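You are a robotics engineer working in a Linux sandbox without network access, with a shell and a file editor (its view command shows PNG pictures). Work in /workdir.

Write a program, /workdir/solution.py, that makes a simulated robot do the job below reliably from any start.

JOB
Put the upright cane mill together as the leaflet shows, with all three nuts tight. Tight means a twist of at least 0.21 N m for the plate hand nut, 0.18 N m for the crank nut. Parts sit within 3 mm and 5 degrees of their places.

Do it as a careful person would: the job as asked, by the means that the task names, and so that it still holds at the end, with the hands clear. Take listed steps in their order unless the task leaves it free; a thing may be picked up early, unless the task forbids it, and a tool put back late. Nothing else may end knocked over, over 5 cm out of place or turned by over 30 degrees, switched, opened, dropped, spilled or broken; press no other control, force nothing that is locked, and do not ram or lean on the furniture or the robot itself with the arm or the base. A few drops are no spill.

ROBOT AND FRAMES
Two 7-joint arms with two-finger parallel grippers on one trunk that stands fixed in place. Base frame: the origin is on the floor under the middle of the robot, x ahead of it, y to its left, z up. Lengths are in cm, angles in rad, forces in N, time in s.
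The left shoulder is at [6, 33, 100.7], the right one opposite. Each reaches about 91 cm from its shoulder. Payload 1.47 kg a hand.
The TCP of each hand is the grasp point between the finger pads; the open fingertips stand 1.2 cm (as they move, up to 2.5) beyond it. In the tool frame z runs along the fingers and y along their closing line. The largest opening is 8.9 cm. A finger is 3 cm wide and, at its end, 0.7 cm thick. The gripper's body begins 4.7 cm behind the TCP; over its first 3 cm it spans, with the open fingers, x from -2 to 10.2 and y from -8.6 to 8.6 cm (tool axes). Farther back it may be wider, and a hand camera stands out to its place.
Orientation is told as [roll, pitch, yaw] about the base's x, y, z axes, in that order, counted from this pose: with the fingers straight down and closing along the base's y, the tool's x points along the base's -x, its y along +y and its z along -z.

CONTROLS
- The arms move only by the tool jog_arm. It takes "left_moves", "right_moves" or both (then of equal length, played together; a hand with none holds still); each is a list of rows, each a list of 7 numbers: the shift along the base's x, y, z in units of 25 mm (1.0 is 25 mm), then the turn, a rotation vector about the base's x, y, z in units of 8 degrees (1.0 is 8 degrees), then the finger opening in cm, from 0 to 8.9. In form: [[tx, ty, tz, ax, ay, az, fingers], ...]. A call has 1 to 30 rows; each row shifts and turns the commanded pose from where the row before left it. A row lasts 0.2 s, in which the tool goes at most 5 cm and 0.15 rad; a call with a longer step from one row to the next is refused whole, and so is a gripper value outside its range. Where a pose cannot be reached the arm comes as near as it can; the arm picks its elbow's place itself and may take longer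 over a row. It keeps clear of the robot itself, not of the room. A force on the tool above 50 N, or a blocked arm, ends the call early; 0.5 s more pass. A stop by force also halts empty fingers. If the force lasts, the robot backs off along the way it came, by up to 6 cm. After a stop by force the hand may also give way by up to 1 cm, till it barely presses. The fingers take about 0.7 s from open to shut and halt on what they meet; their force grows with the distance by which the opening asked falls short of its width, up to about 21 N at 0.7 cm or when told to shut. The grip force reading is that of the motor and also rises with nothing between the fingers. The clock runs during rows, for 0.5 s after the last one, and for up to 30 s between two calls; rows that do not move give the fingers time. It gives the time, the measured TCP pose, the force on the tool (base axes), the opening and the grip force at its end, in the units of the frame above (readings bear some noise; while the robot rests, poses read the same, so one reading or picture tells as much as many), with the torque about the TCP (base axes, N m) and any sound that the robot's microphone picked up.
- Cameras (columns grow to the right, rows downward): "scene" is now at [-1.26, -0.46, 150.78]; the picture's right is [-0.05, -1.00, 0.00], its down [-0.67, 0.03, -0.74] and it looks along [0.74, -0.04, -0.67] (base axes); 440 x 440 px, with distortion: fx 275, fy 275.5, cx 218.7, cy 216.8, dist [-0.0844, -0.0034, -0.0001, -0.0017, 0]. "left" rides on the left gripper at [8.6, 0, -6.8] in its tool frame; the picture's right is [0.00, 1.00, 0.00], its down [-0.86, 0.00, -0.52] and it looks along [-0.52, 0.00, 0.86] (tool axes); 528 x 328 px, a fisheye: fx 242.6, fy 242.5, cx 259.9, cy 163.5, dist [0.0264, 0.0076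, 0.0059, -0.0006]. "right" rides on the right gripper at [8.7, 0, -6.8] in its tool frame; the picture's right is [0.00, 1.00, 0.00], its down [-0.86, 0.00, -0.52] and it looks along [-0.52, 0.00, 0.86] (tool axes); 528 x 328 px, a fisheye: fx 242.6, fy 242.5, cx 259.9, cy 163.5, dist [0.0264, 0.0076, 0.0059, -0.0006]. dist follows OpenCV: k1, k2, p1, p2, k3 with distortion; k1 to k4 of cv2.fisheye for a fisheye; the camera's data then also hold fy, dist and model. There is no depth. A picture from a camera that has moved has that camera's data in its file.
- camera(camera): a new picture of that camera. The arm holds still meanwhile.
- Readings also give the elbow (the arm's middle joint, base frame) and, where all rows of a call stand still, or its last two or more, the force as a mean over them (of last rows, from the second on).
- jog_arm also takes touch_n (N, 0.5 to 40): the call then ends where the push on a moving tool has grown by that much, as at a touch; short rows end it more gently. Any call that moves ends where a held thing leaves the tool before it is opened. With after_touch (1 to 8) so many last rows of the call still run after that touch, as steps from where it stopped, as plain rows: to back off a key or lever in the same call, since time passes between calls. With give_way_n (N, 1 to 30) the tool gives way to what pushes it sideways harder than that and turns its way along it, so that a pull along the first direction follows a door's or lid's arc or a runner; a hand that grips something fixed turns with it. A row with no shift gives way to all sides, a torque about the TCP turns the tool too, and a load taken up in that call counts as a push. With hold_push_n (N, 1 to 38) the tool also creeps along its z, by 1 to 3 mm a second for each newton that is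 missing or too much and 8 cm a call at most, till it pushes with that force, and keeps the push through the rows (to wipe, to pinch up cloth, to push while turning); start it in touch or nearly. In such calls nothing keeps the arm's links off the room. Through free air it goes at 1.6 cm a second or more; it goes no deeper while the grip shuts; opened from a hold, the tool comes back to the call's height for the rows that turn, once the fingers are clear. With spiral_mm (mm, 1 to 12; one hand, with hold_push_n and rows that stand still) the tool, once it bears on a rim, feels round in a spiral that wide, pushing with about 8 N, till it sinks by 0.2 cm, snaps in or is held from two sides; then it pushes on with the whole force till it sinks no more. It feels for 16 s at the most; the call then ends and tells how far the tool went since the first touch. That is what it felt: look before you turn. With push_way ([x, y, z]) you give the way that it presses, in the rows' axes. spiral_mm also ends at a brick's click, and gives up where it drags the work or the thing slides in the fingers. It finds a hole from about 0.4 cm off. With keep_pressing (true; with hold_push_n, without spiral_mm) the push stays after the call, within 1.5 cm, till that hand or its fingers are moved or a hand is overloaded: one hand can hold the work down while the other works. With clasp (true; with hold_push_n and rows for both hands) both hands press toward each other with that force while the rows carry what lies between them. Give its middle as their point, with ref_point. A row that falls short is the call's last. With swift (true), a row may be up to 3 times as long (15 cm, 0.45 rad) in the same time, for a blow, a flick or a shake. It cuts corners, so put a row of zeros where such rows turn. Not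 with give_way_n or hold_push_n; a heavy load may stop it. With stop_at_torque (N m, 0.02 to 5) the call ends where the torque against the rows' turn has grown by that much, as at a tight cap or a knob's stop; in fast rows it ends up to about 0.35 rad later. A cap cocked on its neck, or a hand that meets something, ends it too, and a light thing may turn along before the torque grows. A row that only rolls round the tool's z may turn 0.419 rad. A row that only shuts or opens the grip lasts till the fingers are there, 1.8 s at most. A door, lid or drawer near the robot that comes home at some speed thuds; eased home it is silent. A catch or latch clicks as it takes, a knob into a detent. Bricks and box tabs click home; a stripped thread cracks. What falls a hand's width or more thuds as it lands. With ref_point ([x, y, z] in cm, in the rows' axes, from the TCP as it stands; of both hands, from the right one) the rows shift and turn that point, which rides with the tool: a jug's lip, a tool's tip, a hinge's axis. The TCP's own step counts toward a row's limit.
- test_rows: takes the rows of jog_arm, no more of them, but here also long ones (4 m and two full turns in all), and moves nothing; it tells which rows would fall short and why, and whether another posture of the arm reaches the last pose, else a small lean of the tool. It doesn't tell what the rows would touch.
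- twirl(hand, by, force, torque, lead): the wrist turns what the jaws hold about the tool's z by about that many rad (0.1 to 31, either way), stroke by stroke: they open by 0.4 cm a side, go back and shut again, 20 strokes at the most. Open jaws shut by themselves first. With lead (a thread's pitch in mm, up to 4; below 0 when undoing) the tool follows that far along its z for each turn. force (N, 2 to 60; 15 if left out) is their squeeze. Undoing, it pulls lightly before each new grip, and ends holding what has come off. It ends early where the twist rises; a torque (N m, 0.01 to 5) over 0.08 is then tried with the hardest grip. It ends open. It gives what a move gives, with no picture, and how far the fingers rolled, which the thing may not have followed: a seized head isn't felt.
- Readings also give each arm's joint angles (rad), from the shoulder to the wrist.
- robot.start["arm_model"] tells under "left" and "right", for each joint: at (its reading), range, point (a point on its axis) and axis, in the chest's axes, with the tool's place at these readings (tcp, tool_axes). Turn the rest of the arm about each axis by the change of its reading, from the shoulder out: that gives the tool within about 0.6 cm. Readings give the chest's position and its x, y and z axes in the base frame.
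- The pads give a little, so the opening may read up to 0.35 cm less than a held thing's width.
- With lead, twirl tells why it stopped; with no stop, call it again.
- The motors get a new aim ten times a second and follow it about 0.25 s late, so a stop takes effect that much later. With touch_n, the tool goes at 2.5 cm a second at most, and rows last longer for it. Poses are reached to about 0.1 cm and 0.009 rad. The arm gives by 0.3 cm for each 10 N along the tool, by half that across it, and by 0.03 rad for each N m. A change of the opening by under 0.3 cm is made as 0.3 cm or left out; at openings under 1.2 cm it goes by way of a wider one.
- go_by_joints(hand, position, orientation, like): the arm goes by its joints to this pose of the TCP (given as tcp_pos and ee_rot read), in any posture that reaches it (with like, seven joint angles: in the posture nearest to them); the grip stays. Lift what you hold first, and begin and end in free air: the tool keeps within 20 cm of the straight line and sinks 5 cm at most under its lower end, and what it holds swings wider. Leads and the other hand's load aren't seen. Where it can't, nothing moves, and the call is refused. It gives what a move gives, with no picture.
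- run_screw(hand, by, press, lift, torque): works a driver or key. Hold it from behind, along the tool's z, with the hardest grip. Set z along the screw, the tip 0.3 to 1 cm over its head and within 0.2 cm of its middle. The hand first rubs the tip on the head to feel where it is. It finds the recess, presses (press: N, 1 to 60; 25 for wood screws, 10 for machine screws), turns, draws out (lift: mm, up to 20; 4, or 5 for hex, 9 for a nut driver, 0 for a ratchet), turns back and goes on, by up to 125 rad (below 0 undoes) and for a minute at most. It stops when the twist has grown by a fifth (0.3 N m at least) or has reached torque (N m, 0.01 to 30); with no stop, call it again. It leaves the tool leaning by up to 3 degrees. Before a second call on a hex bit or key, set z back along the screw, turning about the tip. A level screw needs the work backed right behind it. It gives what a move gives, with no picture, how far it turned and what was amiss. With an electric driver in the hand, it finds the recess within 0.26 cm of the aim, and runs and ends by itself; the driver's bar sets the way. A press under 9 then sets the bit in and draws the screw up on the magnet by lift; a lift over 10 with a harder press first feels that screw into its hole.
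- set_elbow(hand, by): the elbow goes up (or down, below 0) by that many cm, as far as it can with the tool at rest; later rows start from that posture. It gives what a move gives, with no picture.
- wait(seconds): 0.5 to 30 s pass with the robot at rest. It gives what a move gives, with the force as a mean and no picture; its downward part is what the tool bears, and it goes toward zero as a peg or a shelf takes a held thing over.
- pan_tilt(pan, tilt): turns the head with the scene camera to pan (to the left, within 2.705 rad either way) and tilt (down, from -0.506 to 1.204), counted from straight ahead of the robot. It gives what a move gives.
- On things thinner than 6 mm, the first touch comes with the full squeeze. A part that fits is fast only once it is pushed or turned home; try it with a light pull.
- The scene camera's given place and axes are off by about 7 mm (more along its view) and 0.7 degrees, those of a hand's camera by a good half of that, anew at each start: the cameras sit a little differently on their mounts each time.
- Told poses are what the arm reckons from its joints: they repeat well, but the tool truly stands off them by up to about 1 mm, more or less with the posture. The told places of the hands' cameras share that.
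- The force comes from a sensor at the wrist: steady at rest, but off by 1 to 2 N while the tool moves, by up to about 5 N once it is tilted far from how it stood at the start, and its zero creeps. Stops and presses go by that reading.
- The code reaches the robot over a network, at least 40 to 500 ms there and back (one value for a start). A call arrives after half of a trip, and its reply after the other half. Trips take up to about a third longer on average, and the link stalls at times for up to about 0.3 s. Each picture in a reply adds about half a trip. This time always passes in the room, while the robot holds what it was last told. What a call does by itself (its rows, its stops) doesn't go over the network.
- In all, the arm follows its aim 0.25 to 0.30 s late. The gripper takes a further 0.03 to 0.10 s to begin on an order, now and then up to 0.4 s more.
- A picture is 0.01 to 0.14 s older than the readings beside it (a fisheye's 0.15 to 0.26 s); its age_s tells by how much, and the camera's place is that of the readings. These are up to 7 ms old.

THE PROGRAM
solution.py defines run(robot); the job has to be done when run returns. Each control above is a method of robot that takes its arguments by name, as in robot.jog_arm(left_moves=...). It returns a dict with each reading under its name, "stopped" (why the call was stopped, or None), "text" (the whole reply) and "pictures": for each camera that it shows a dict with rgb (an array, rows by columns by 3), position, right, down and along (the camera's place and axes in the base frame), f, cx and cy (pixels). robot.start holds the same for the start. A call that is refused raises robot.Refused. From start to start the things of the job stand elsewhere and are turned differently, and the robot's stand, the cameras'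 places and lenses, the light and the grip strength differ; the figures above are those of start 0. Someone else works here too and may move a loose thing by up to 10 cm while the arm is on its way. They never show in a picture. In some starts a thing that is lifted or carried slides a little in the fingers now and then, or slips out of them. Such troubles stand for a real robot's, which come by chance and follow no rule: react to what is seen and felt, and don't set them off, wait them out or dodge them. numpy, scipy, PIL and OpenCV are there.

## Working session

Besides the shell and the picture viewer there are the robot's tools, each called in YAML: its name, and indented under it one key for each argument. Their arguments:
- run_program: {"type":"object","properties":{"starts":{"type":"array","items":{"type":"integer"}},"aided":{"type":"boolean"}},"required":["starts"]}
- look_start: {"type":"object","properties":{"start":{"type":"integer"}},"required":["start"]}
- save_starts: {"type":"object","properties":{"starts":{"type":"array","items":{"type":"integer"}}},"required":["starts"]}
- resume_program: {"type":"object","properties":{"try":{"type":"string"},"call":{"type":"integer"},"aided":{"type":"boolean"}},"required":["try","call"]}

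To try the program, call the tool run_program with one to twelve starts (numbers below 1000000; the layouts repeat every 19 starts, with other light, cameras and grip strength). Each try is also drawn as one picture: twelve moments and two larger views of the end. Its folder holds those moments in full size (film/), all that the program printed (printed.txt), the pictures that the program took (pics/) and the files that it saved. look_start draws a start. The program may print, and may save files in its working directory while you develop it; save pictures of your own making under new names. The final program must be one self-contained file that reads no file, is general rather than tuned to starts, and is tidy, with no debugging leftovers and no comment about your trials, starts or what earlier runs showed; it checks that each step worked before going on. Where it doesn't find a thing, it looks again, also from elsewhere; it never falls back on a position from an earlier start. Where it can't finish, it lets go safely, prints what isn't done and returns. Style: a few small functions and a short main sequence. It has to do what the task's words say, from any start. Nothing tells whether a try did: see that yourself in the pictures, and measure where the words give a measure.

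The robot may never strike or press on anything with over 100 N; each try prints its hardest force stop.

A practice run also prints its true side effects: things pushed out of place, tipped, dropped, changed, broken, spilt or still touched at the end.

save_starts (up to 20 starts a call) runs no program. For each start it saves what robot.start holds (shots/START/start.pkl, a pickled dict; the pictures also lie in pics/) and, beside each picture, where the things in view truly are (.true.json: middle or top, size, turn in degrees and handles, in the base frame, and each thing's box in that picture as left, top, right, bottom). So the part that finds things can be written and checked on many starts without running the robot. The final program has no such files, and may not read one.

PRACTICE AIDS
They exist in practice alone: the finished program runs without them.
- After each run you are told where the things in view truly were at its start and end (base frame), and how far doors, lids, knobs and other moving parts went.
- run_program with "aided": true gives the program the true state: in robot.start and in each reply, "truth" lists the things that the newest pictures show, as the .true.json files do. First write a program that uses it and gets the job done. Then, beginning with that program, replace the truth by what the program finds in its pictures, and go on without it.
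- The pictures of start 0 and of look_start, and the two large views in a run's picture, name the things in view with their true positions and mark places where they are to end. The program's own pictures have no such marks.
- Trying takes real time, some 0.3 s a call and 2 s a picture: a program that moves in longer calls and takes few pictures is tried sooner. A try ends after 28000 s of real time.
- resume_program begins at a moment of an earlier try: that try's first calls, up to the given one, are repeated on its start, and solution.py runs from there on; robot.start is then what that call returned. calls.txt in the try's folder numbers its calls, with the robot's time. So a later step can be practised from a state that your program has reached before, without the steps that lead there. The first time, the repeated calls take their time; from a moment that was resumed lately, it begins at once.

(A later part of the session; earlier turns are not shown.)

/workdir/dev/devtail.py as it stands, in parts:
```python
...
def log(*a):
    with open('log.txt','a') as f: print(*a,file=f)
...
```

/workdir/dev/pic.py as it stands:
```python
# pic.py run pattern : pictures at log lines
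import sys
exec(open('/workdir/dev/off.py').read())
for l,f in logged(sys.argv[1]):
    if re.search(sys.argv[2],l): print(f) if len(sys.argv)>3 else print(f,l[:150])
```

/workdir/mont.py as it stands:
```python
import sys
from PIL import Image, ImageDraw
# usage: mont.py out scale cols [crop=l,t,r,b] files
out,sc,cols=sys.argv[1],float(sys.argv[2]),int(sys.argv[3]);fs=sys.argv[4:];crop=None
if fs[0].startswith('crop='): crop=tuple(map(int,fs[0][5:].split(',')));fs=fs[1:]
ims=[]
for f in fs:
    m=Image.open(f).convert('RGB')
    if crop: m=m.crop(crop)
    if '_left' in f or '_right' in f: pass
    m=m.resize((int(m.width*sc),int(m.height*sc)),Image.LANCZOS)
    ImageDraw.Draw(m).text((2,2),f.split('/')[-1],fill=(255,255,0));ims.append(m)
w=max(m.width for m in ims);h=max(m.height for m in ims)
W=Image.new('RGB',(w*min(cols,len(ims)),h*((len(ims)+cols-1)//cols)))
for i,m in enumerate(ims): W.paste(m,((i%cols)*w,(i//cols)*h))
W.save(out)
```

```bash
cd /workdir && f=$(python3 dev/pic.py runs/027_start46 "crank is no longer" f); python3 mont.py /tmp/m.png 1.3 2 runs/027_start29/pics/826_right.png $f; cat dev/off.py; sed -n 1,25p dev/t11.py
```

```text
import sys,glob,json,re
sys.path.insert(0,'/workdir/dev')
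exec(''.join(open(f).read() for f in sorted(glob.glob('/workdir/src/*.py'))))
from vis0 import load,save
np.set_printoptions(precision=2,suppress=True,linewidth=200)
log=print
def logged(d):
    """lines of a log with the picture that was last taken"""
    fs=sorted([f for f in glob.glob(d+'/pics/*.png') if not f.split('/')[-1].startswith('000')],key=lambda f:int(f.split('/')[-1].split('_')[0]));out=[];k=len(fs)-len(re.findall(r'  #\d+ camera',open(d+'/log.txt').read()))-1
    for l in open(d+'/log.txt').read().split('\n'):
        if re.match(r'  #\d+ camera',l): k+=1
        out.append((l,fs[k] if 0<=k<len(fs) else None))
    return out
exec(open('/workdir/dev/off.py').read())
import time
class R: start=json.load(open('runs/021_start24/pics/000_left.json')) and {f'{h}_{k}':[0,0,0] for h in('left','right') for k in('tcp_pos','ee_rot')}
CODE={BUSH:'b',SLEEVE:'s',HAND_NUT:'n',CRANK_NUT:'k',GUIDE:'g',ROLLER:'r',PLATE:'p',CRANK:'c'}
def mk(name,calrun):
    cal=[eval(l[l.rindex('['):]) for l in open(calrun+'/log.txt') if l.startswith('cal ')][name=='left']
    h=Hand(R,name,[]);h.base,h.mount=np.array(cal[:4]),np.array(cal[4:]);return h
def before(run,pat,n,k=0):
    L=logged(run);i=[i for i,(l,f) in enumerate(L) if re.search(pat,l)][k]
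    return list(dict.fromkeys(f for l,f in L[:i+1]))[-n:]
if __name__=='__main__':
    h=mk('left','runs/021_start24');th=[];vs=[View(load(f),h.mount) for f in before('runs/024_start24',r'hints \[\]',9)]
    t=time.time()
    for v in vs: add_things(th,h,v,15)
    print(time.time()-t,[(CODE[k],p.round().tolist()) for k,p in th])
    print([(round(s,2),p.round()) for v in vs for s,p in fallen_in(h,v,ROLLER,th)],time.time()-t)
```

View /tmp/m.png

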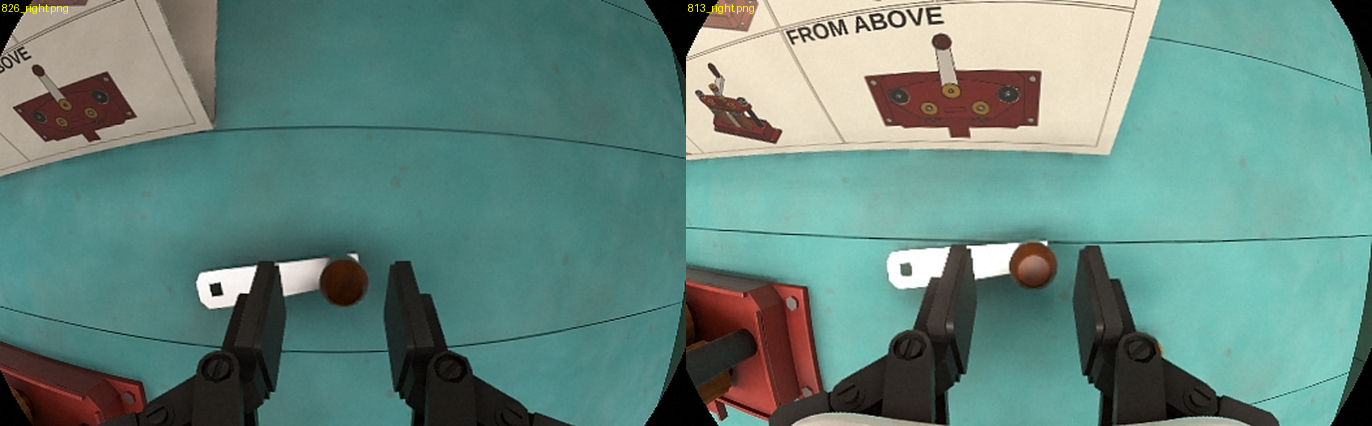

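```bash
cd /workdir && for r in 35 40 49; do grep -m1 -B2 -A60 "bush is no longer" runs/027_start$r/log.txt | grep -E 'jog.*w3.8|TROUBLE|^grasp|all there|hints' | cut -c1-110 | head -6; done; echo; grep -m1 -B42 -A12 "bush is not seen" runs/027_start46/log.txt | grep -v -E 'camera|go_ ' | cut -c1-170 | tail -32; echo; grep -n -B3 -A3 -E "above 50|50 N|force on the tool (rose|was|went|above)" runs/027_start49/log.txt | cut -c1-330 | head -30
```

```text
  #406 jog r t773.4 [61.76 -16.62 80.62] [-0.002 0.174 -1.573] F[-1.0 -1.1 1.1] T[0.13 -0.13 -0.01] w3.84 g0.1
TROUBLE the bush is no longer where it was 407
all there 2
  #432 jog r t813.0 [58.19 -10.19 80.64] [-0.002 0.173 2.613] F[-0.6 0.2 0.7] T[-0.03 -0.05 0.01] w3.8 g0.1 
  #434 jog r t814.9 [58.12 -10.09 79.66] [-0.002 0.173 2.613] F[-0.5 0.3 0.6] T[-0.04 -0.05 0.01] w3.8 g0.1 
  #435 jog r t816.8 [58.1 -10.07 78.03] [-0.002 0.173 2.613] F[-0.6 0.4 0.7] T[-0.06 -0.06 0.02] w3.8 g0.1 {'t
  #110 jog r t192.4 [62.14 -25.85 80.84] [0.002 0.174 2.267] F[-0.7 -0.2 0.3] T[0.05 -0.1 0.02] w3.84 g0.0 
TROUBLE the bush is no longer where it was 111
all there 4
  #142 jog r t240.0 [62.83 -31.3 80.84] [0.002 0.174 3.142] F[-0.4 -0.1 0.3] T[0.02 -0.05 -0.01] w3.88 g0.1 
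  #144 jog r t241.5 [62.78 -31.28 79.92] [0.002 0.176 3.142] F[-0.6 -0.1 0.3] T[0.03 -0.07 -0.01] w3.88 g0.1 
  #145 jog r t243.4 [62.77 -31.33 78.2] [0.002 0.174 3.142] F[-0.7 -0.1 0.2] T[0.04 -0.09 0.0] w3.88 g0.0 {'to
  #60 jog r t113.2 [60.92 -35.63 80.53] [0.002 0.175 3.14] F[0.1 0.0 0.3] T[0.0 0.01 0.0] w3.8 g0.0 
TROUBLE the bush is no longer where it was 61
all there 6
  #98 jog r t172.2 [55.09 -23.18 80.57] [0.002 0.171 3.14] F[0.1 -0.1 0.3] T[0.02 0.01 0.02] w3.89 g0.1 
  #100 jog r t173.8 [55.04 -23.19 79.58] [0.002 0.171 3.14] F[0.1 0.0 0.2] T[-0.01 0.0 0.01] w3.89 g0.1 
  #101 jog r t175.7 [55.05 -23.17 77.95] [0.002 0.171 3.14] F[0.2 -0.1 0.3] T[0.01 0.03 0.01] w3.89 g0.1 {'tou

  #66 jog r t113.3 [57.26 -36.73 81.46] [0.0 0.177 -3.138] F[-0.2 -0.4 -0.7] T[0.06 -0.01 0.01] w2.68 g28.2 
  #67 jog r t117.5 [57.21 -3.09 81.53] [0.0 0.177 -3.14] F[-0.2 -0.5 -0.9] T[0.08 -0.01 0.02] w2.68 g27.3 
  #68 jog r t118.7 [57.2 -3.13 83.32] [0.0 0.177 -3.138] F[-0.1 -0.2 -0.8] T[0.05 -0.01 0.01] w2.68 g28.4 
  #69 jog r t120.7 [70.19 -3.09 83.27] [0.001 0.175 3.138] F[-0.3 -0.3 -0.9] T[0.05 -0.04 0.0] w2.68 g27.8 
held bush [70.59 -3.1  81.47] [ 0.01 -0.11] 0.0 0.04 1.0
TRUTH brass bush [70.8, -3.1, 80.4] -61.0 2 [79.3, 81.6]
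  #71 jog r t122.0 [70.22 -3.07 82.61] [0.001 0.176 3.138] F[-0.3 -0.1 -0.9] T[0.03 -0.03 0.0] w2.68 g28.4 
  #72 jog r t125.2 [70.27 -2.98 81.38] [0.001 0.176 3.138] F[-0.3 -0.2 -0.1] T[0.04 -0.06 0.0] w2.68 g28.5 {'touch_n': 3} stopped in row 13 (right hand): the force on the
touch [ 0.05 -0.04  1.21]
  #73 jog r t135.1 [69.88 -2.94 80.52] [0.005 0.167 3.14] F[0.2 -0.2 0.1] T[0.03 -0.02 0.01] w2.56 g27.3 {'hold_push_n': 8, 'spiral_mm': 3} the right tool went since the 
  #74 jog r t136.5 [69.86 -2.97 80.51] [-0.003 0.176 3.138] F[0.6 0.0 0.3] T[0.02 0.01 0.0] w2.56 g28.0 {'touch_n': 3} stopped in row 4 (right hand): the force on the too
touch [-0.36 -0.01  0.34]
  #75 jog r t137.9 [69.86 -2.97 80.51] [-0.003 0.176 3.138] F[-0.2 0.1 -0.1] T[0.0 -0.02 -0.01] w3.52 g0.1 
  #76 jog r t140.4 [69.8 -2.92 99.72] [0.005 0.177 -3.135] F[0.0 -0.3 -0.3] T[0.07 0.01 0.0] w3.52 g0.0 
  #78 jog r t143.6 [59.65 -2.99 99.47] [-0.002 0.544 3.14] F[-0.2 -0.4 -0.3] T[0.08 -0.01 0.02] w8.88 g0.0 
sits bush 1.0 [70.62 -2.94 78.38  0.21] 0.0
TRUTH brass bush [70.5, -3.0, 78.0] -72.0 11 [76.6, 79.4]
  #81 jog r t146.2 [71.67 -6.99 99.49] [0.004 0.541 3.14] F[-0.2 -0.5 -0.3] T[0.09 -0.02 0.03] w8.88 g0.1 
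sits bush 0.38 [70.62 -2.94 78.38  0.21] 1.0
TRUTH brass bush [70.5, -3.0, 78.0] -72.0 11 [76.6, 79.4]
  #84 jog r t150.2 [66.65 -2.9 99.49] [0.004 0.541 3.14] F[-0.4 -0.1 -0.2] T[0.04 -0.03 0.0] w8.88 g0.1 
sits bush 0.29 [70.62 -2.94 78.38  0.21] 1.0
TRUTH brass bush [70.5, -3.0, 78.0] -72.0 11 [76.6, 79.4]
TROUBLE the bush is not seen in its seat 85
STEP bush 1 85
  #86 jog r t151.5 [66.61 -2.88 99.51] [0.004 0.541 3.14] F[-0.1 -0.5 -0.3] T[0.09 0.0 0.03] w8.88 g0.0 
  #88 jog r t153.8 [59.66 -2.96 99.48] [0.003 0.541 3.14] F[-0.2 -0.2 -0.3] T[0.05 -0.02 0.01] w8.88 g0.0 
sits bush 1.0 [70.62 -2.94 78.38  0.21] 0.0
TRUTH brass bush [70.5, -3.0, 78.0] -72.0 11 [76.6, 79.4]
  #91 jog r t156.4 [71.65 -6.96 99.47] [0.004 0.541 3.14] F[-0.1 -0.6 -0.2] T[0.09 0.0 0.03] w8.88 g0.2 
sits bush 0.5 [70.62 -2.94 78.38  0.21] 1.0
TRUTH brass bush [70.5, -3.0, 78.0] -72.0 11 [76.6, 79.4]

1172-  #973 jog r t2058.7 [70.72 -3.66 93.12] [0.0 0.351 -1.484] F[-0.8 -0.4 0.3] T[0.08 -0.09 -0.04] w2.6 g25.1 
1173-  #974 jog r t2063.2 [69.89 -2.37 93.12] [0.002 0.354 2.527] F[-0.7 -0.9 2.8] T[-0.05 -0.06 0.03] w2.48 g25.0 {'stop_at_torque': 0.2}
1174-  #975 jog r t2064.8 [69.89 -2.38 93.04] [-0.005 0.351 2.526] F[-0.7 -0.1 -0.2] T[0.0 -0.07 0.02] w3.73 g0.1 
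1175:  #976 jog r t2066.5 [69.94 -2.63 92.97] [0.004 0.352 2.866] F[-0.7 -0.4 -0.4] T[0.04 -0.1 0.02] w3.73 g0.1  stops so far: 1, the hardest at 50 N stopped in row 5 (right hand): the force on the tool passed its limit at 50 N (the readings are from after the stop); the commanded pose is now the measured one
1176:  #977 jog l t2068.0 [71.01 5.87 92.9] [-0.021 1.483 1.635] F[0.1 -0.9 -0.4] T[-0.08 0.02 -0.01] w4.99 g0.1  stops so far: 1, the hardest at 50 N q [2.433, -1.785, -1.518, 1.468, -0.379, 0.744, -1.435]
1177:  #978 jog l t2070.0 [71.02 15.92 93.97] [-0.021 1.483 1.635] F[0.4 -0.9 -0.6] T[-0.1 0.02 -0.06] w4.99 g0.1  stops so far: 1, the hardest at 50 N q [2.262, -1.773, -1.501, 1.459, -0.353, 0.927, -1.449]
1178:  #979 jog l t2073.7 [61.96 18.59 100.81] [-0.003 0.545 3.138] F[1.4 -0.4 -1.0] T[0.0 0.11 0.02] w4.99 g0.0  stops so far: 1, the hardest at 50 N q [2.426, -0.037, -2.14, 2.101, -0.358, 0.52, 0.541]
1179:  #980 go_ l t2076.7 [51.31 27.04 99.51] [0.006 0.543 -3.14] F[0.9 -0.1 -0.9] T[-0.03 0.05 -0.01] w4.99 g0.1  stops so far: 1, the hardest at 50 N q [0.663, -0.429, -0.511, 2.527, -0.578, 0.511, 0.576]
1180:  #981 jog l t2078.0 [51.31 27.04 99.52] [0.006 0.543 -3.14] F[1.1 0.1 -0.7] T[-0.05 0.09 -0.03] w4.99 g0.1  stops so far: 1, the hardest at 50 N
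1181:TROUBLE stopped in row 5 (right hand): the force on the tool passed its limit at 50 N (the readings are from after the stop); the commanded pose is now the measured one 981
1182-STEP crank nut 1 981
1183:  #982 jog r t2079.6 [69.87 -2.62 93.02] [0.004 0.352 2.864] F[-0.7 0.0 0.1] T[-0.01 -0.07 0.0] w4.65 g0.0  stops so far: 1, the hardest at 50 N
1184:  #983 jog r t2081.3 [69.9 -2.66 99.72] [-0.005 0.349 2.861] F[-0.6 0.1 -0.3] T[-0.02 -0.08 0.0] w4.65 g0.1  stops so far: 1, the hardest at 50 N
1185:  #984 go_ r t2084.1 [51.48 -32.97 99.47] [0.0 0.543 3.14] F[-0.6 0.2 0.0] T[-0.04 -0.07 -0.02] w4.65 g0.0  stops so far: 1, the hardest at 50 N q [-0.494, -0.44, 0.499, 2.55, 0.438, 0.468, -0.318]
1186:  #985 jog r t2085.4 [51.5 -32.94 99.47] [-0.002 0.541 3.14] F[-0.7 0.1 0.1] T[-0.02 -0.06 -0.01] w4.65 g0.0  stops so far: 1, the hardest at 50 N
1187:  #986 jog l t2089.2 [62.86 20.95 98.89] [0.009 1.482 1.756] F[0.0 -0.7 -0.8] T[-0.14 0.01 0.01] w4.99 g0.1  stops so far: 1, the hardest at 50 N q [1.88, -1.78, -1.492, 1.939, -0.452, 0.773, -1.264]
1188:  #987 jog l t2091.3 [70.99 14.98 92.9] [0.005 1.482 1.667] F[0.1 -0.7 -0.6] T[-0.11 0.01 -0.01] w4.99 g0.1  stops so far: 1, the hardest at 50 N q [2.272, -1.784, -1.515, 1.466, -0.358, 0.902, -1.457]
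1189:  #988 jog l t2094.4 [71.01 5.82 92.9] [0.005 1.482 1.667] F[0.3 -1.0 -0.8] T[-0.13 0.01 -0.05] w4.99 g0.1  stops so far: 1, the hardest at 50 N q [2.431, -1.78, -1.524, 1.475, -0.377, 0.731, -1.431]
1190:  #989 jog l t2096.2 [71.0 5.81 92.89] [0.005 1.482 1.667] F[0.2 -0.7 -0.8] T[-0.17 0.01 -0.05] w2.32 g25.3  stops so far: 1, the hardest at 50 N q [2.429, -1.782, -1.524, 1.477, -0.377, 0.731, -1.431]
1191:  #990 jog l t2097.8 [71.0 5.81 92.89] [0.005 1.482 1.667] F[0.0 -0.8 -0.8] T[-0.14 0.01 -0.01] w2.69 g0.0  stops so far: 1, the hardest at 50 N q [2.429, -1.782, -1.524, 1.477, -0.377, 0.731, -1.431]
1192:  #991 go_ r t2100.2 [70.07 -3.52 99.6] [0.0 0.349 -2.272] F[-0.9 -0.3 -0.2] T[0.05 -0.11 -0.03] w4.65 g0.1  stops so far: 1, the hardest at 50 N q [0.244, 0.599, 0.211, 1.248, 0.045, 0.993, -0.487]
1193:  #992 jog r t2101.9 [70.14 -3.51 96.26] [-0.002 0.347 -2.272] F[-0.5 -0.1 -0.3] T[0.04 -0.07 -0.02] w3.73 g0.1  stops so far: 1, the hardest at 50 N
1194:  #993 jog r t2103.3 [70.13 -3.5 96.29] [0.0 0.347 -2.272] F[-0.3 0.1 0.0] T[0.01 -0.04 -0.02] w3.73 g0.1  stops so far: 1, the hardest at 50 N
1195:  #994 jog r t2105.7 [70.72 -3.69 93.16] [-0.002 0.349 -1.482] F[-0.5 -0.3 0.1] T[0.06 -0.05 -0.03] w3.73 g0.0  stops so far: 1, the hardest at 50 N
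1196:  #995 jog r t2107.2 [70.73 -3.71 93.18] [-0.002 0.349 -1.484] F[-0.2 0.0 0.5] T[0.04 -0.04 -0.03] w2.65 g24.5  stops so far: 1, the hardest at 50 N
1197:  #996 jog r t2112.5 [69.94 -2.4 93.12] [0.0 0.351 2.529] F[-1.7 -0.7 2.6] T[0.02 -0.1 0.1] w2.48 g25.0 {'stop_at_torque': 0.2} stops so far: 1, the hardest at 50 N
1198:  #997 jog r t2114.1 [69.96 -2.42 93.0] [-0.002 0.351 2.529] F[-0.9 0.0 -0.2] T[-0.02 -0.1 0.02] w3.73 g0.0  stops so far: 1, the hardest at 50 N
1199:  #998 jog r t2118.6 [70.71 -3.73 93.14] [0.0 0.349 -1.484] F[-0.5 -0.2 0.0] T[0.04 -0.06 -0.04] w3.73 g0.0  stops so far: 1, the hardest at 50 N
1200:  #999 jog r t2120.2 [70.71 -3.74 93.15] [0.0 0.347 -1.484] F[-1.2 -0.4 0.2] T[0.05 -0.08 0.0] w2.55 g25.0  stops so far: 1, the hardest at 50 N
1201:  #1000 jog r t2123.0 [70.16 -3.55 93.15] [0.004 0.349 -2.181] F[-1.1 0.0 -0.1] T[-0.01 -0.08 0.02] w2.55 g25.1 {'stop_at_torque': 0.2} stops so far: 1, the hardest at 50 N stopped in row 7 (right hand): the torque grew by the amount asked; the commanded pose is now the measured one
```

```bash
cd /workdir && cat > dev/st1.py <<'E'
import glob,re,sys
for r in sorted(glob.glob(sys.argv[1])):
    out=[];cur=None
    for l in open(r+'/log.txt'):
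        if l.startswith('STEP'): cur={'n':l[5:].rsplit(' ',2)[0],'t':[],'h':'','tr':'','s':[]};out.append(cur)
        elif l.startswith('touch'): cur['t'].append(re.sub(r' +',' ',l[6:].strip()))
        elif l.startswith('held'): cur['h']=re.sub(r' +',' ',l[l.index('['):].strip());last='h'
        elif l.startswith('TRUTH') and cur and cur['h'] and not cur['t'] and not cur['tr']: cur['tr']=l[l.index('['):].strip()
        elif l.startswith('sits'): cur['s'].append(l.strip())
    print(r,len(out))
    for c in out:
        if len(c['t'])>1 or (c['t'] and abs(float(c['t'][-1].strip('[] ').split()[-1]))>0.22): print('  ',c['n'],c['h'],'|',c['tr'],'|',*c['t'])
E
python3 dev/st1.py 'runs/027*' | cut -c1-220
```

```text
runs/027_start29 27
   bush [70.76 -2.85 81.85] [-0.04 0.01] 0.0 0.02 1.0 | [70.8, -2.9, 80.4] -88.0 0 [79.3, 81.5] | [-0.04 -0.01 1.26] [-0.1 -0.11 0.12]
   bush [67.53 -6.65 81.87] [0.03 0.03] 0.0 0.02 1.0 | [67.6, -6.7, 80.4] -61.0 0 [79.3, 81.5] | [0.06 0. 1.29] [-0.73 -0.05 0.52]
   bush [67.51 1. 81.84] [-0.05 0.02] 0.0 0.02 1.0 | [67.6, 0.9, 80.4] -94.0 0 [79.3, 81.5] | [0.07 0.06 1.29] [-0.62 -0.1 0.55]
   cane guide [66.75 -2.97 91.26] [0.04 0.03] -0.8 0.04 0.85 | [66.9, -2.9, 87.4] -90.0 0 [83.5, 91.4] | [ 0.06 -0.08 1.58] [-0.24 -0.06 0.01]
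   roller [70.67 -2.89 93.95] [ 0.01 -0. ] -0.0 0.06 0.48 | [70.6, -2.9, 92.6] -92.0 1 [85.2, 100.1] | [0.02 0.08 0.37]
   roller [67.4 -6.75 91.85] [-0.13 0.07] 0.0 -0.0 0.39 | [67.4, -6.7, 89.0] -103.0 1 [83.4, 94.6] | [-0.04 -0. 3.06] [-0.13 -0.08 2.23] [-0. -0.33 2.21] [0.21 0.05 0. ]
   roller [67.43 0.88 88.79] [-0.09 0.09] 0.0 -0.0 0.42 | [67.5, 0.9, 85.9] -94.0 0 [80.4, 91.5] | [-0.02 -0.02 3.22] [-0.13 -0.24 0.01]
   spacer sleeve [70.07 4.99 98.2 ] [-0.12 0.03] -0.0 0.01 0.67 | [70.1, 5.0, 93.9] -45.0 0 [89.9, 97.9] | [0. 0.04 8.39] [-0.14 -0.16 -0.24]
   spacer sleeve [ 70.28 -10.63 98.2 ] [-0.16 -0. ] 0.0 0.01 0.73 | [70.4, -10.7, 94.0] -50.0 0 [90.0, 98.0] | [0.04 0.06 8.28] [-0.21 -0.18 0.3 ]
   top plate [70.62 -2.97 94.03] [0. 0.14] -0.6 0.02 0.72 | [69.1, -3.0, 94.6] -90.0 0 [93.1, 96.1] | [ 0.05 -0.02 2.55] [0.12 0.09 1.75] [-0.12 0.11 0.7 ] [-0.12 0.09 0.04]
   bush [70.71 -2.82 95.64] [-0.13 0.04] 0.0 0.03 1.0 | [70.6, -3.0, 77.3] -92.0 0 [76.2, 78.4] | [ 0.02 -0.04 1.21] [-0.41 0.01 -0.02]
   bush [67.57 -6.62 91.93] [-0.12 0.02] 0.0 0.02 1.0 | [67.5, -6.8, 77.3] -54.0 0 [76.2, 78.4] | [-0.01 -0.03 1.13] [-0.07 -0.09 0. ]
   bush [67.57 1.02 91.95] [-0.11 0. ] 0.0 0.02 1.0 | [67.4, 0.8, 77.3] -91.0 0 [76.2, 78.4] | [-0.01 0. 2.36] [0.14 0.1 1.65] [-0.05 -0.19 -0.06]
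   plate hand nut [70.14 5.03 92.06] [-0.06 -0.01] -0.0 0.02 0.94 | [70.2, 5.1, 90.8] -54.0 0 [89.9, 91.8] | [0.03 0.02 0.93] [-0.13 -0.3 0.06]
   plate hand nut [ 70.26 -10.64 92.11] [-0.06 -0.02] -0.0 0.02 0.9 | [70.3, -10.6, 90.9] 4.0 1 [89.9, 91.9] | [ 0.07 -0.04 0.94] [-0.25 -0.26 0.05]
runs/027_start35 23
   bush [70.65 -3.02 81.6 ] [-0.06 0.11] 0.0 0.02 1.0 | [70.7, -3.0, 80.5] -108.0 1 [79.4, 81.6] | [ 0.01 -0.02 1.01] [-0.05 -0.1 -0.04]
   cane guide [66.79 -2.96 87.27] [0.1 0.01] -0.8 0.05 0.73 | [66.9, -2.9, 83.3] -90.0 0 [79.4, 87.2] | [-0. -0.03 1.5 ] [-0.04 0.02 -0. ]
   roller [67.35 0.91 88.9 ] [0.15 0.02] -0.0 0.09 0.51 | [67.4, 0.9, 85.5] -100.0 1 [79.9, 91.0] | [0.06 0.03 0.52]
   spacer sleeve [70.03 4.78 97.92] [-0.08 0.11] -0.0 0.02 0.98 | [70.0, 4.7, 94.0] -98.0 1 [90.0, 98.0] | [ 0. -0.05 -0.3 ]
   spacer sleeve [ 69.97 -10.83 97.93] [-0.01 0.07] -0.0 0.01 0.96 | [70.0, -10.9, 94.0] -104.0 1 [90.0, 98.0] | [ 0.02 0.04 -0.28]
   plate hand nut [ 70.03 -10.83 91.89] [0. 0.07] 0.0 0.01 0.83 | [70.1, -10.8, 90.9] -8.0 0 [90.0, 91.9] | [ 0.03 -0.05 0.7 ] [-0.01 -0.05 -0.02]
runs/027_start37 23
   bush [67.38 0.82 83.77] [-0.04 0. ] 0.0 0.03 1.0 | [67.4, 0.9, 82.7] -176.0 0 [81.6, 83.8] | [0.02 0.04 1.01] [-0.04 -0.07 -0.03]
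   spacer sleeve [70.04 4.77 97.98] [-0.04 0.06] 0.0 0.02 0.88 | [70.0, 4.9, 94.0] -108.0 0 [90.0, 98.0] | [ 0.01 -0.03 -0.28]
   spacer sleeve [ 70.01 -10.82 97.92] [-0.01 0.02] 0.0 0.02 0.98 | [70.0, -10.8, 93.9] -64.0 0 [89.9, 97.9] | [-0.01 0.04 -0.31]
runs/027_start40 23
   cane guide [66.67 -2.98 87.25] [ 0.16 -0.1 ] -2.5 0.04 0.85 |  | [-0.07 -0.07 1.53] [-0.1 -0.02 -0.02]
   spacer sleeve [69.97 4.89 98.17] [-0.03 -0.08] -0.0 0.01 0.52 |  | [ 0.01 -0.01 -0.28]
runs/027_start41 21
   bush [70.62 -3.05 81.49] [-0.03 0.12] 0.0 0.02 1.0 | [70.7, -3.0, 80.5] -81.0 1 [79.4, 81.6] | [-0. -0.06 0.98] [ 0.01 -0.11 -0.07]
   bush [67.51 -6.84 81.56] [-0.07 0.08] 0.0 0.02 1.0 | [67.5, -6.8, 80.5] -109.0 0 [79.4, 81.6] | [0.02 0.05 1.09] [-0.02 0.01 -0.04]
   bush [67.48 0.79 81.6 ] [-0.07 0.08] 0.0 0.02 1.0 | [67.4, 0.8, 80.5] -151.0 1 [79.4, 81.6] | [ 0.02 -0.06 1.04] [-0.07 -0.11 -0.13]
   cane guide [66.74 -3.03 87.25] [ 0.09 -0.08] 0.1 0.04 0.82 | [66.8, -3.0, 83.3] -90.0 0 [79.4, 87.2] | [ 0.01 -0.09 1.48] [-0.07 -0.05 0. ]
   roller [70.61 -2.92 94.04] [-0.05 0.01] -0.0 0.0 0.4 | [70.6, -2.9, 92.9] -90.0 1 [85.5, 100.4] | [-0.03 0.07 2.03] [-0.11 -0.1 -0.03]
   spacer sleeve [70.09 4.9 97.99] [-0.06 0.13] 0.0 0.01 0.98 | [70.1, 4.9, 94.0] -70.0 1 [90.0, 98.0] | [-0.05 -0.01 -0.38]
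runs/027_start44 25
   bush [67.46 -6.83 81.61] [-0.02 -0.15] 0.0 0.03 1.0 | [67.5, -6.8, 80.5] -139.0 1 [79.4, 81.6] | [0.03 0.03 1.08] [ 0.07 0.08 -0.04]
   cane guide [66.69 -2.97 87.17] [0.02 0.1 ] 1.3 0.03 0.73 | [66.8, -3.0, 83.3] -90.0 0 [79.4, 87.2] | [-0.04 -0.01 1.54] [-0.11 -0.05 0.01]
   spacer sleeve [70.02 4.82 98.03] [-0.01 -0.17] -0.0 0.01 0.54 | [70.0, 4.9, 94.0] -75.0 1 [90.0, 98.1] | [ 0. -0.01 -0.26]
   spacer sleeve [ 70.05 -10.88 97.96] [-0. -0.13] -0.0 0.02 0.56 | [70.1, -10.8, 94.0] -78.0 1 [90.0, 98.0] | [-0.05 -0. -0.29]
   top plate [70.66 -2.99 94.1 ] [-0.03 0.15] -0.3 0.03 0.74 | [69.0, -3.1, 94.7] -90.0 0 [93.2, 96.2] | [-0.03 0.02 2.52] [-0.06 0.01 -0.03]
   bush [70.62 -2.99 95.35] [-0.04 -0.11] 0.0 0.03 1.0 | [70.6, -2.9, 77.3] -108.0 0 [76.2, 78.4] | [0.08 0.05 1.06] [0.07 0.02 0. ]
runs/027_start46 24
   bush [70.59 -3.1 81.47] [ 0.01 -0.11] 0.0 0.04 1.0 | [70.8, -3.1, 80.4] -61.0 2 [79.3, 81.6] | [ 0.05 -0.04 1.21] [-0.36 -0.01 0.34]
   bush [67.43 -6.74 81.63] [-0.04 -0.11] 0.0 0.03 1.0 | [67.5, -6.8, 80.5] -81.0 1 [79.4, 81.7] | [-0.03 -0.01 1.14] [-0.11 0.01 -0.04]
   bush [67.34 0.83 81.57] [-0.01 -0.11] 0.0 0.04 1.0 | [67.5, 0.8, 80.5] -58.0 1 [79.4, 81.6] | [-0.08 -0.01 1.08] [-0.07 -0.06 0.02]
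   cane guide [66.69 -2.9 87.18] [ 0.04 -0.15] -0.5 0.03 0.76 | [66.8, -2.9, 83.3] -90.0 0 [79.4, 87.2] | [-0.06 -0. 1.49] [-0.09 -0.02 0.01]
   spacer sleeve [69.97 4.96 97.89] [ 0. -0.14] 0.0 0.02 0.54 | [70.1, 5.0, 94.0] -83.0 1 [89.9, 98.0] | [-0.03 -0.04 8.09] [-0.16 -0.06 -0.11]
   spacer sleeve [ 70.08 -10.89 97.97] [-0.07 -0.1 ] 0.0 0.02 0.54 | [70.1, -10.8, 94.0] -72.0 1 [90.0, 98.0] | [-0.02 -0.04 3.5 ] [-0.21 -0.04 -1.51]
   bush [70.61 -2.97 95.28] [-0.15 0.16] 0.0 -0.18 0.56 | [70.8, -3.0, 94.3] -85.0 1 [93.1, 95.4] | [-0.02 -0.07 1.06] [-0.03 -0.05 -0.02]
   bush [67.4 -6.77 91.66] [ 0.03 -0.14] 0.0 0.03 0.98 | [67.3, -6.7, 77.3] -72.0 0 [76.2, 78.4] | [-0.02 -0.03 1.12] [ 0.08 -0.19 -0.08]
   bush [67.4 0.84 91.6 ] [-0.01 -0.1 ] 0.0 0.03 0.96 | [67.4, 1.0, 90.5] -27.0 1 [89.4, 91.7] | [ 0.02 -0.04 1.14] [ 0.01 -0.11 -0.06]
   plate hand nut [70.01 4.92 91.86] [ 0.07 -0.12] 0.0 0.03 0.88 | [70.1, 5.1, 90.9] 3.0 0 [90.0, 91.9] | [ 0.09 -0.04 0.91] [-0.15 -0.37 -0.03]
   plate hand nut [ 70.03 -10.77 91.83] [-0. -0.09] -0.0 0.03 0.88 | [70.1, -10.7, 90.9] -78.0 0 [89.9, 91.9] | [-0.01 -0.02 0.83] [-0.09 -0.13 0.04]
runs/027_start47 22
   bush [70.66 -3.06 81.65] [-0.04 -0.03] 0.0 0.02 1.0 | [70.7, -3.1, 80.5] -109.0 0 [79.4, 81.6] | [0. 0.01 1.01] [-0.08 -0.08 -0.09]
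   bush [67.41 -6.82 81.66] [ 0.04 -0.03] 0.0 0.02 1.0 | [67.4, -6.8, 80.5] -74.0 0 [79.4, 81.6] | [0.01 0.03 1.11] [ 0.01 -0.06 -0.01]
   bush [67.38 0.83 81.54] [-0.09 -0.05] 0.0 0.03 1.0 | [67.4, 0.8, 80.4] -96.0 0 [79.3, 81.5] | [ 0.03 -0.02 1.09] [-0.13 -0.1 -0.05]
   cane guide [66.73 -2.94 87.29] [ 0.05 -0.01] 0.9 0.02 0.61 | [66.8, -3.0, 83.4] -90.0 0 [79.5, 87.3] | [-0. -0.03 1.41] [-0.03 -0.06 -0.02]
   roller [70.59 -2.96 94.14] [-0.06 0.04] -0.0 0.02 0.42 | [70.6, -2.9, 92.9] -90.0 1 [85.5, 100.4] | [ 0.07 -0.03 2.01] [ 0.1 -0.08 -0.07]
   spacer sleeve [69.97 4.79 97.97] [-0.06 -0.06] -0.0 0.02 0.81 | [70.0, 4.8, 94.0] -64.0 0 [90.0, 98.0] | [-0.01 -0.03 -0.27]
   spacer sleeve [ 70.03 -10.77 97.98] [-0.07 -0.08] -0.0 0.02 0.77 | [70.1, -10.8, 94.0] -107.0 1 [90.0, 98.0] | [-0.03 -0.03 -0.28]
   top plate [70.62 -2.99 94.3 ] [ 0.03 -0.01] -0.1 0.01 0.74 | [69.0, -3.1, 94.8] -90.0 0 [93.2, 96.3] | [ 0.01 -0.01 1.02] [0.02 0.21 0.32]
   bush [70.62 -3.04 95.4 ] [-0.1 -0.03] 0.0 0.03 1.0 | [70.6, -3.0, 77.3] -107.0 0 [76.2, 78.4] | [ 0. -0.03 0.99] [-0.05 -0.18 -0.11]
   bush [67.45 -6.8 91.72] [ 0.02 -0.03] 0.0 0.03 0.96 | [67.4, -6.8, 77.3] -73.0 0 [76.2, 78.4] | [-0.03 -0.03 1.01] [-0.07 0.06 -0.15]
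   plate hand nut [70.02 4.92 91.88] [-0.05 -0.06] -0.0 0.03 0.92 | [70.0, 4.9, 90.9] -42.0 0 [89.9, 91.9] | [ 0.03 -0.02 0.78] [ 0.04 -0. 0.04]
runs/027_start49 25
   bush [70.71 -2.89 81.57] [-0.06 0. ] 0.0 0.02 1.0 | [70.7, -3.0, 80.5] -120.0 0 [79.4, 81.6] | [-0.02 -0.02 0.98] [-0.12 -0.08 -0.01]
   bush [67.43 0.94 81.56] [-0.01 0. ] 0.0 0.02 1.0 | [67.5, 0.9, 80.5] -84.0 0 [79.4, 81.6] | [-0.02 -0.03 0.99] [-0.26 -0.12 -0.07]
   cane guide [66.58 -2.96 87.24] [ 0.16 -0.13] -0.6 0.04 0.73 | [66.8, -2.9, 83.3] -90.0 0 [79.4, 87.2] | [-0.05 -0.05 1.41] [-0.09 -0.03 -0.04]
   roller [67.36 -6.77 88.93] [ 0.1 -0.12] 0.0 0.09 0.57 | [67.5, -6.8, 85.6] -109.0 1 [80.0, 91.1] | [0.07 0.02 0.35]
   spacer sleeve [70. 4.95 97.96] [-0.02 -0. ] -0.0 0.0 1.0 | [70.0, 4.9, 93.8] -48.0 1 [89.8, 97.8] | [-0.01 0. -0.26]
   spacer sleeve [ 70.03 -10.77 97.94] [0. 0.07] 0.0 0.01 1.0 | [70.0, -10.7, 94.0] -63.0 0 [90.0, 98.0] | [-0. 0. 8.06] [-0.03 -0.02 -0.23]
   plate hand nut [70.04 4.9 91.86] [-0.01 -0.02] 0.0 0.02 1.0 | [70.0, 4.9, 91.0] -36.0 0 [90.0, 91.9] | [ 0.03 -0.04 0.77] [-0.01 -0.11 0.02]
   plate hand nut [ 70.1 -10.69 91.83] [-0.05 0.03] -0.0 0.02 1.0 | [70.0, -10.7, 90.9] -8.0 0 [90.0, 91.9] | [-0.04 -0.03 0.68] [-0.01 -0.09 -0.05]
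runs/027_start50 17
   bush [67.38 0.82 81.7 ] [-0.02 -0.12] 0.0 0.03 1.0 | [67.4, 0.8, 80.5] -66.0 1 [79.4, 81.7] | [0.02 0.01 1.01] [ 0. -0.07 -0.07]
   cane guide [66.75 -2.91 87.28] [ 0.05 -0.02] -0.5 0.05 0.85 | [66.7, -3.0, 83.3] -90.0 0 [79.4, 87.2] | [-0.01 0. 1.44] [ 0.24 0.02 -0.06]
runs/027_start52 22
   bush [70.58 -2.96 81.61] [-0.05 0.04] 0.0 0.04 0.94 | [70.6, -2.9, 80.5] -90.0 0 [79.4, 81.7] | [0. 0.03 1.07] [ 0.01 0.02 -0.03]
   bush [67.45 -6.83 81.62] [-0.08 0.03] 0.0 0.03 1.0 | [67.4, -6.8, 80.5] -102.0 0 [79.4, 81.6] | [-0.01 -0.02 1.03] [-0.06 -0.1 -0.05]
   cane guide [66.73 -2.95 87.29] [0.16 0.07] 0.9 0.04 0.76 | [66.8, -2.9, 83.3] -90.0 0 [79.4, 87.2] | [-0.01 -0.06 1.51] [-0.02 -0.02 0. ]
   spacer sleeve [70.06 4.8 97.97] [-0.08 -0.02] 0.0 0.02 0.6 | [70.1, 4.8, 94.0] -104.0 0 [90.0, 98.0] | [-0.04 -0.07 -0.3 ]
   spacer sleeve [ 70. -10.75 97.97] [-0.01 0.02] 0.0 0.03 0.6 | [70.1, -10.7, 94.0] -102.0 0 [90.0, 98.0] | [-0.05 -0.03 -0.29]
   top plate [70.65 -2.95 94.27] [-0.12 0.07] 0.2 0.03 0.69 | [69.0, -3.0, 94.8] -90.0 0 [93.2, 96.3] | [-0. -0.07 0.96] [0.01 0.01 0.03]
   plate hand nut [70.03 4.92 91.91] [-0.02 -0.02] -0.0 0.03 1.0 | [70.1, 5.0, 91.0] -45.0 0 [90.0, 91.9] | [ 0.01 -0.07 0.73] [ 0.01 0. -0.03]
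runs/027_start53 22
   bush [70.71 -2.96 81.53] [-0.07 -0.01] 0.0 0.03 1.0 | [70.7, -3.0, 80.5] -109.0 0 [79.4, 81.6] | [-0.05 -0. 1.13] [-0.07 0.06 0.07]
   bush [67.54 -6.74 81.52] [-0.02 -0.02] 0.0 0.03 1.0 | [67.5, -6.8, 80.5] -65.0 1 [79.4, 81.6] | [-0.01 0.01 1.14] [-0.03 -0.01 0.02]
   bush [67.46 0.87 81.44] [-0.1 -0. ] 0.0 0.03 1.0 | [67.4, 0.8, 80.5] -79.0 0 [79.4, 81.6] | [-0.04 -0.03 1.09] [-0.01 0.04 0.04]
   cane guide [66.61 -3.17 87.21] [-0.07 -0.03] 1.1 0.04 0.85 | [66.7, -3.0, 83.4] -90.0 0 [79.5, 87.3] | [-0. -0.05 1.41] [-0.06 -0.04 -0.03]
   spacer sleeve [70.05 4.87 97.83] [-0.04 -0.03] 0.0 0.02 1.0 | [70.1, 4.9, 94.0] -101.0 0 [90.0, 98.0] | [-0.07 -0.02 1.09] [-0.19 -0.12 -0.19]
   spacer sleeve [ 70.14 -10.72 97.82] [-0.15 0.01] -0.0 0.02 0.88 | [70.1, -10.8, 93.9] -64.0 1 [89.9, 97.9] | [0.05 0.06 6.66] [ 0.01 -0.02 -0.26]
   top plate [70.54 -3.12 94.13] [ 0.03 -0. ] 0.2 0.02 0.72 | [69.0, -3.2, 94.6] -90.0 0 [93.1, 96.2] | [-0.01 0.02 1.01] [ 0.03 0.16 -0.01]
   bush [70.73 -2.9 95.21] [-0.04 -0.02] 0.0 0.03 1.0 | [70.6, -3.0, 77.3] -108.0 0 [76.2, 78.4] | [-0.02 -0.05 1.02] [-0.08 -0.14 0.02]
   plate hand nut [70.13 4.91 91.73] [ 0.01 -0.04] -0.0 0.03 1.0 | [70.2, 4.9, 90.9] -51.0 0 [90.0, 91.9] | [0.07 0.03 0.92] [-0.12 -0.18 0.05]
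   plate hand nut [ 70.07 -10.73 91.67] [-0.05 -0.03] -0.0 0.03 0.9 | [70.1, -10.7, 90.9] -71.0 0 [90.0, 91.9] | [-0.02 0.04 0.83] [-0.12 -0.1 0. ]
   crank nut [70.72 -2.93 94.78] [ 0.02 -0.21] 0.0 -0.17 0.81 | [70.7, -2.9, 94.1] -16.0 0 [93.2, 94.9] | [-0. 0.04 0.44] [-0.06 0.18 -0.08]
```

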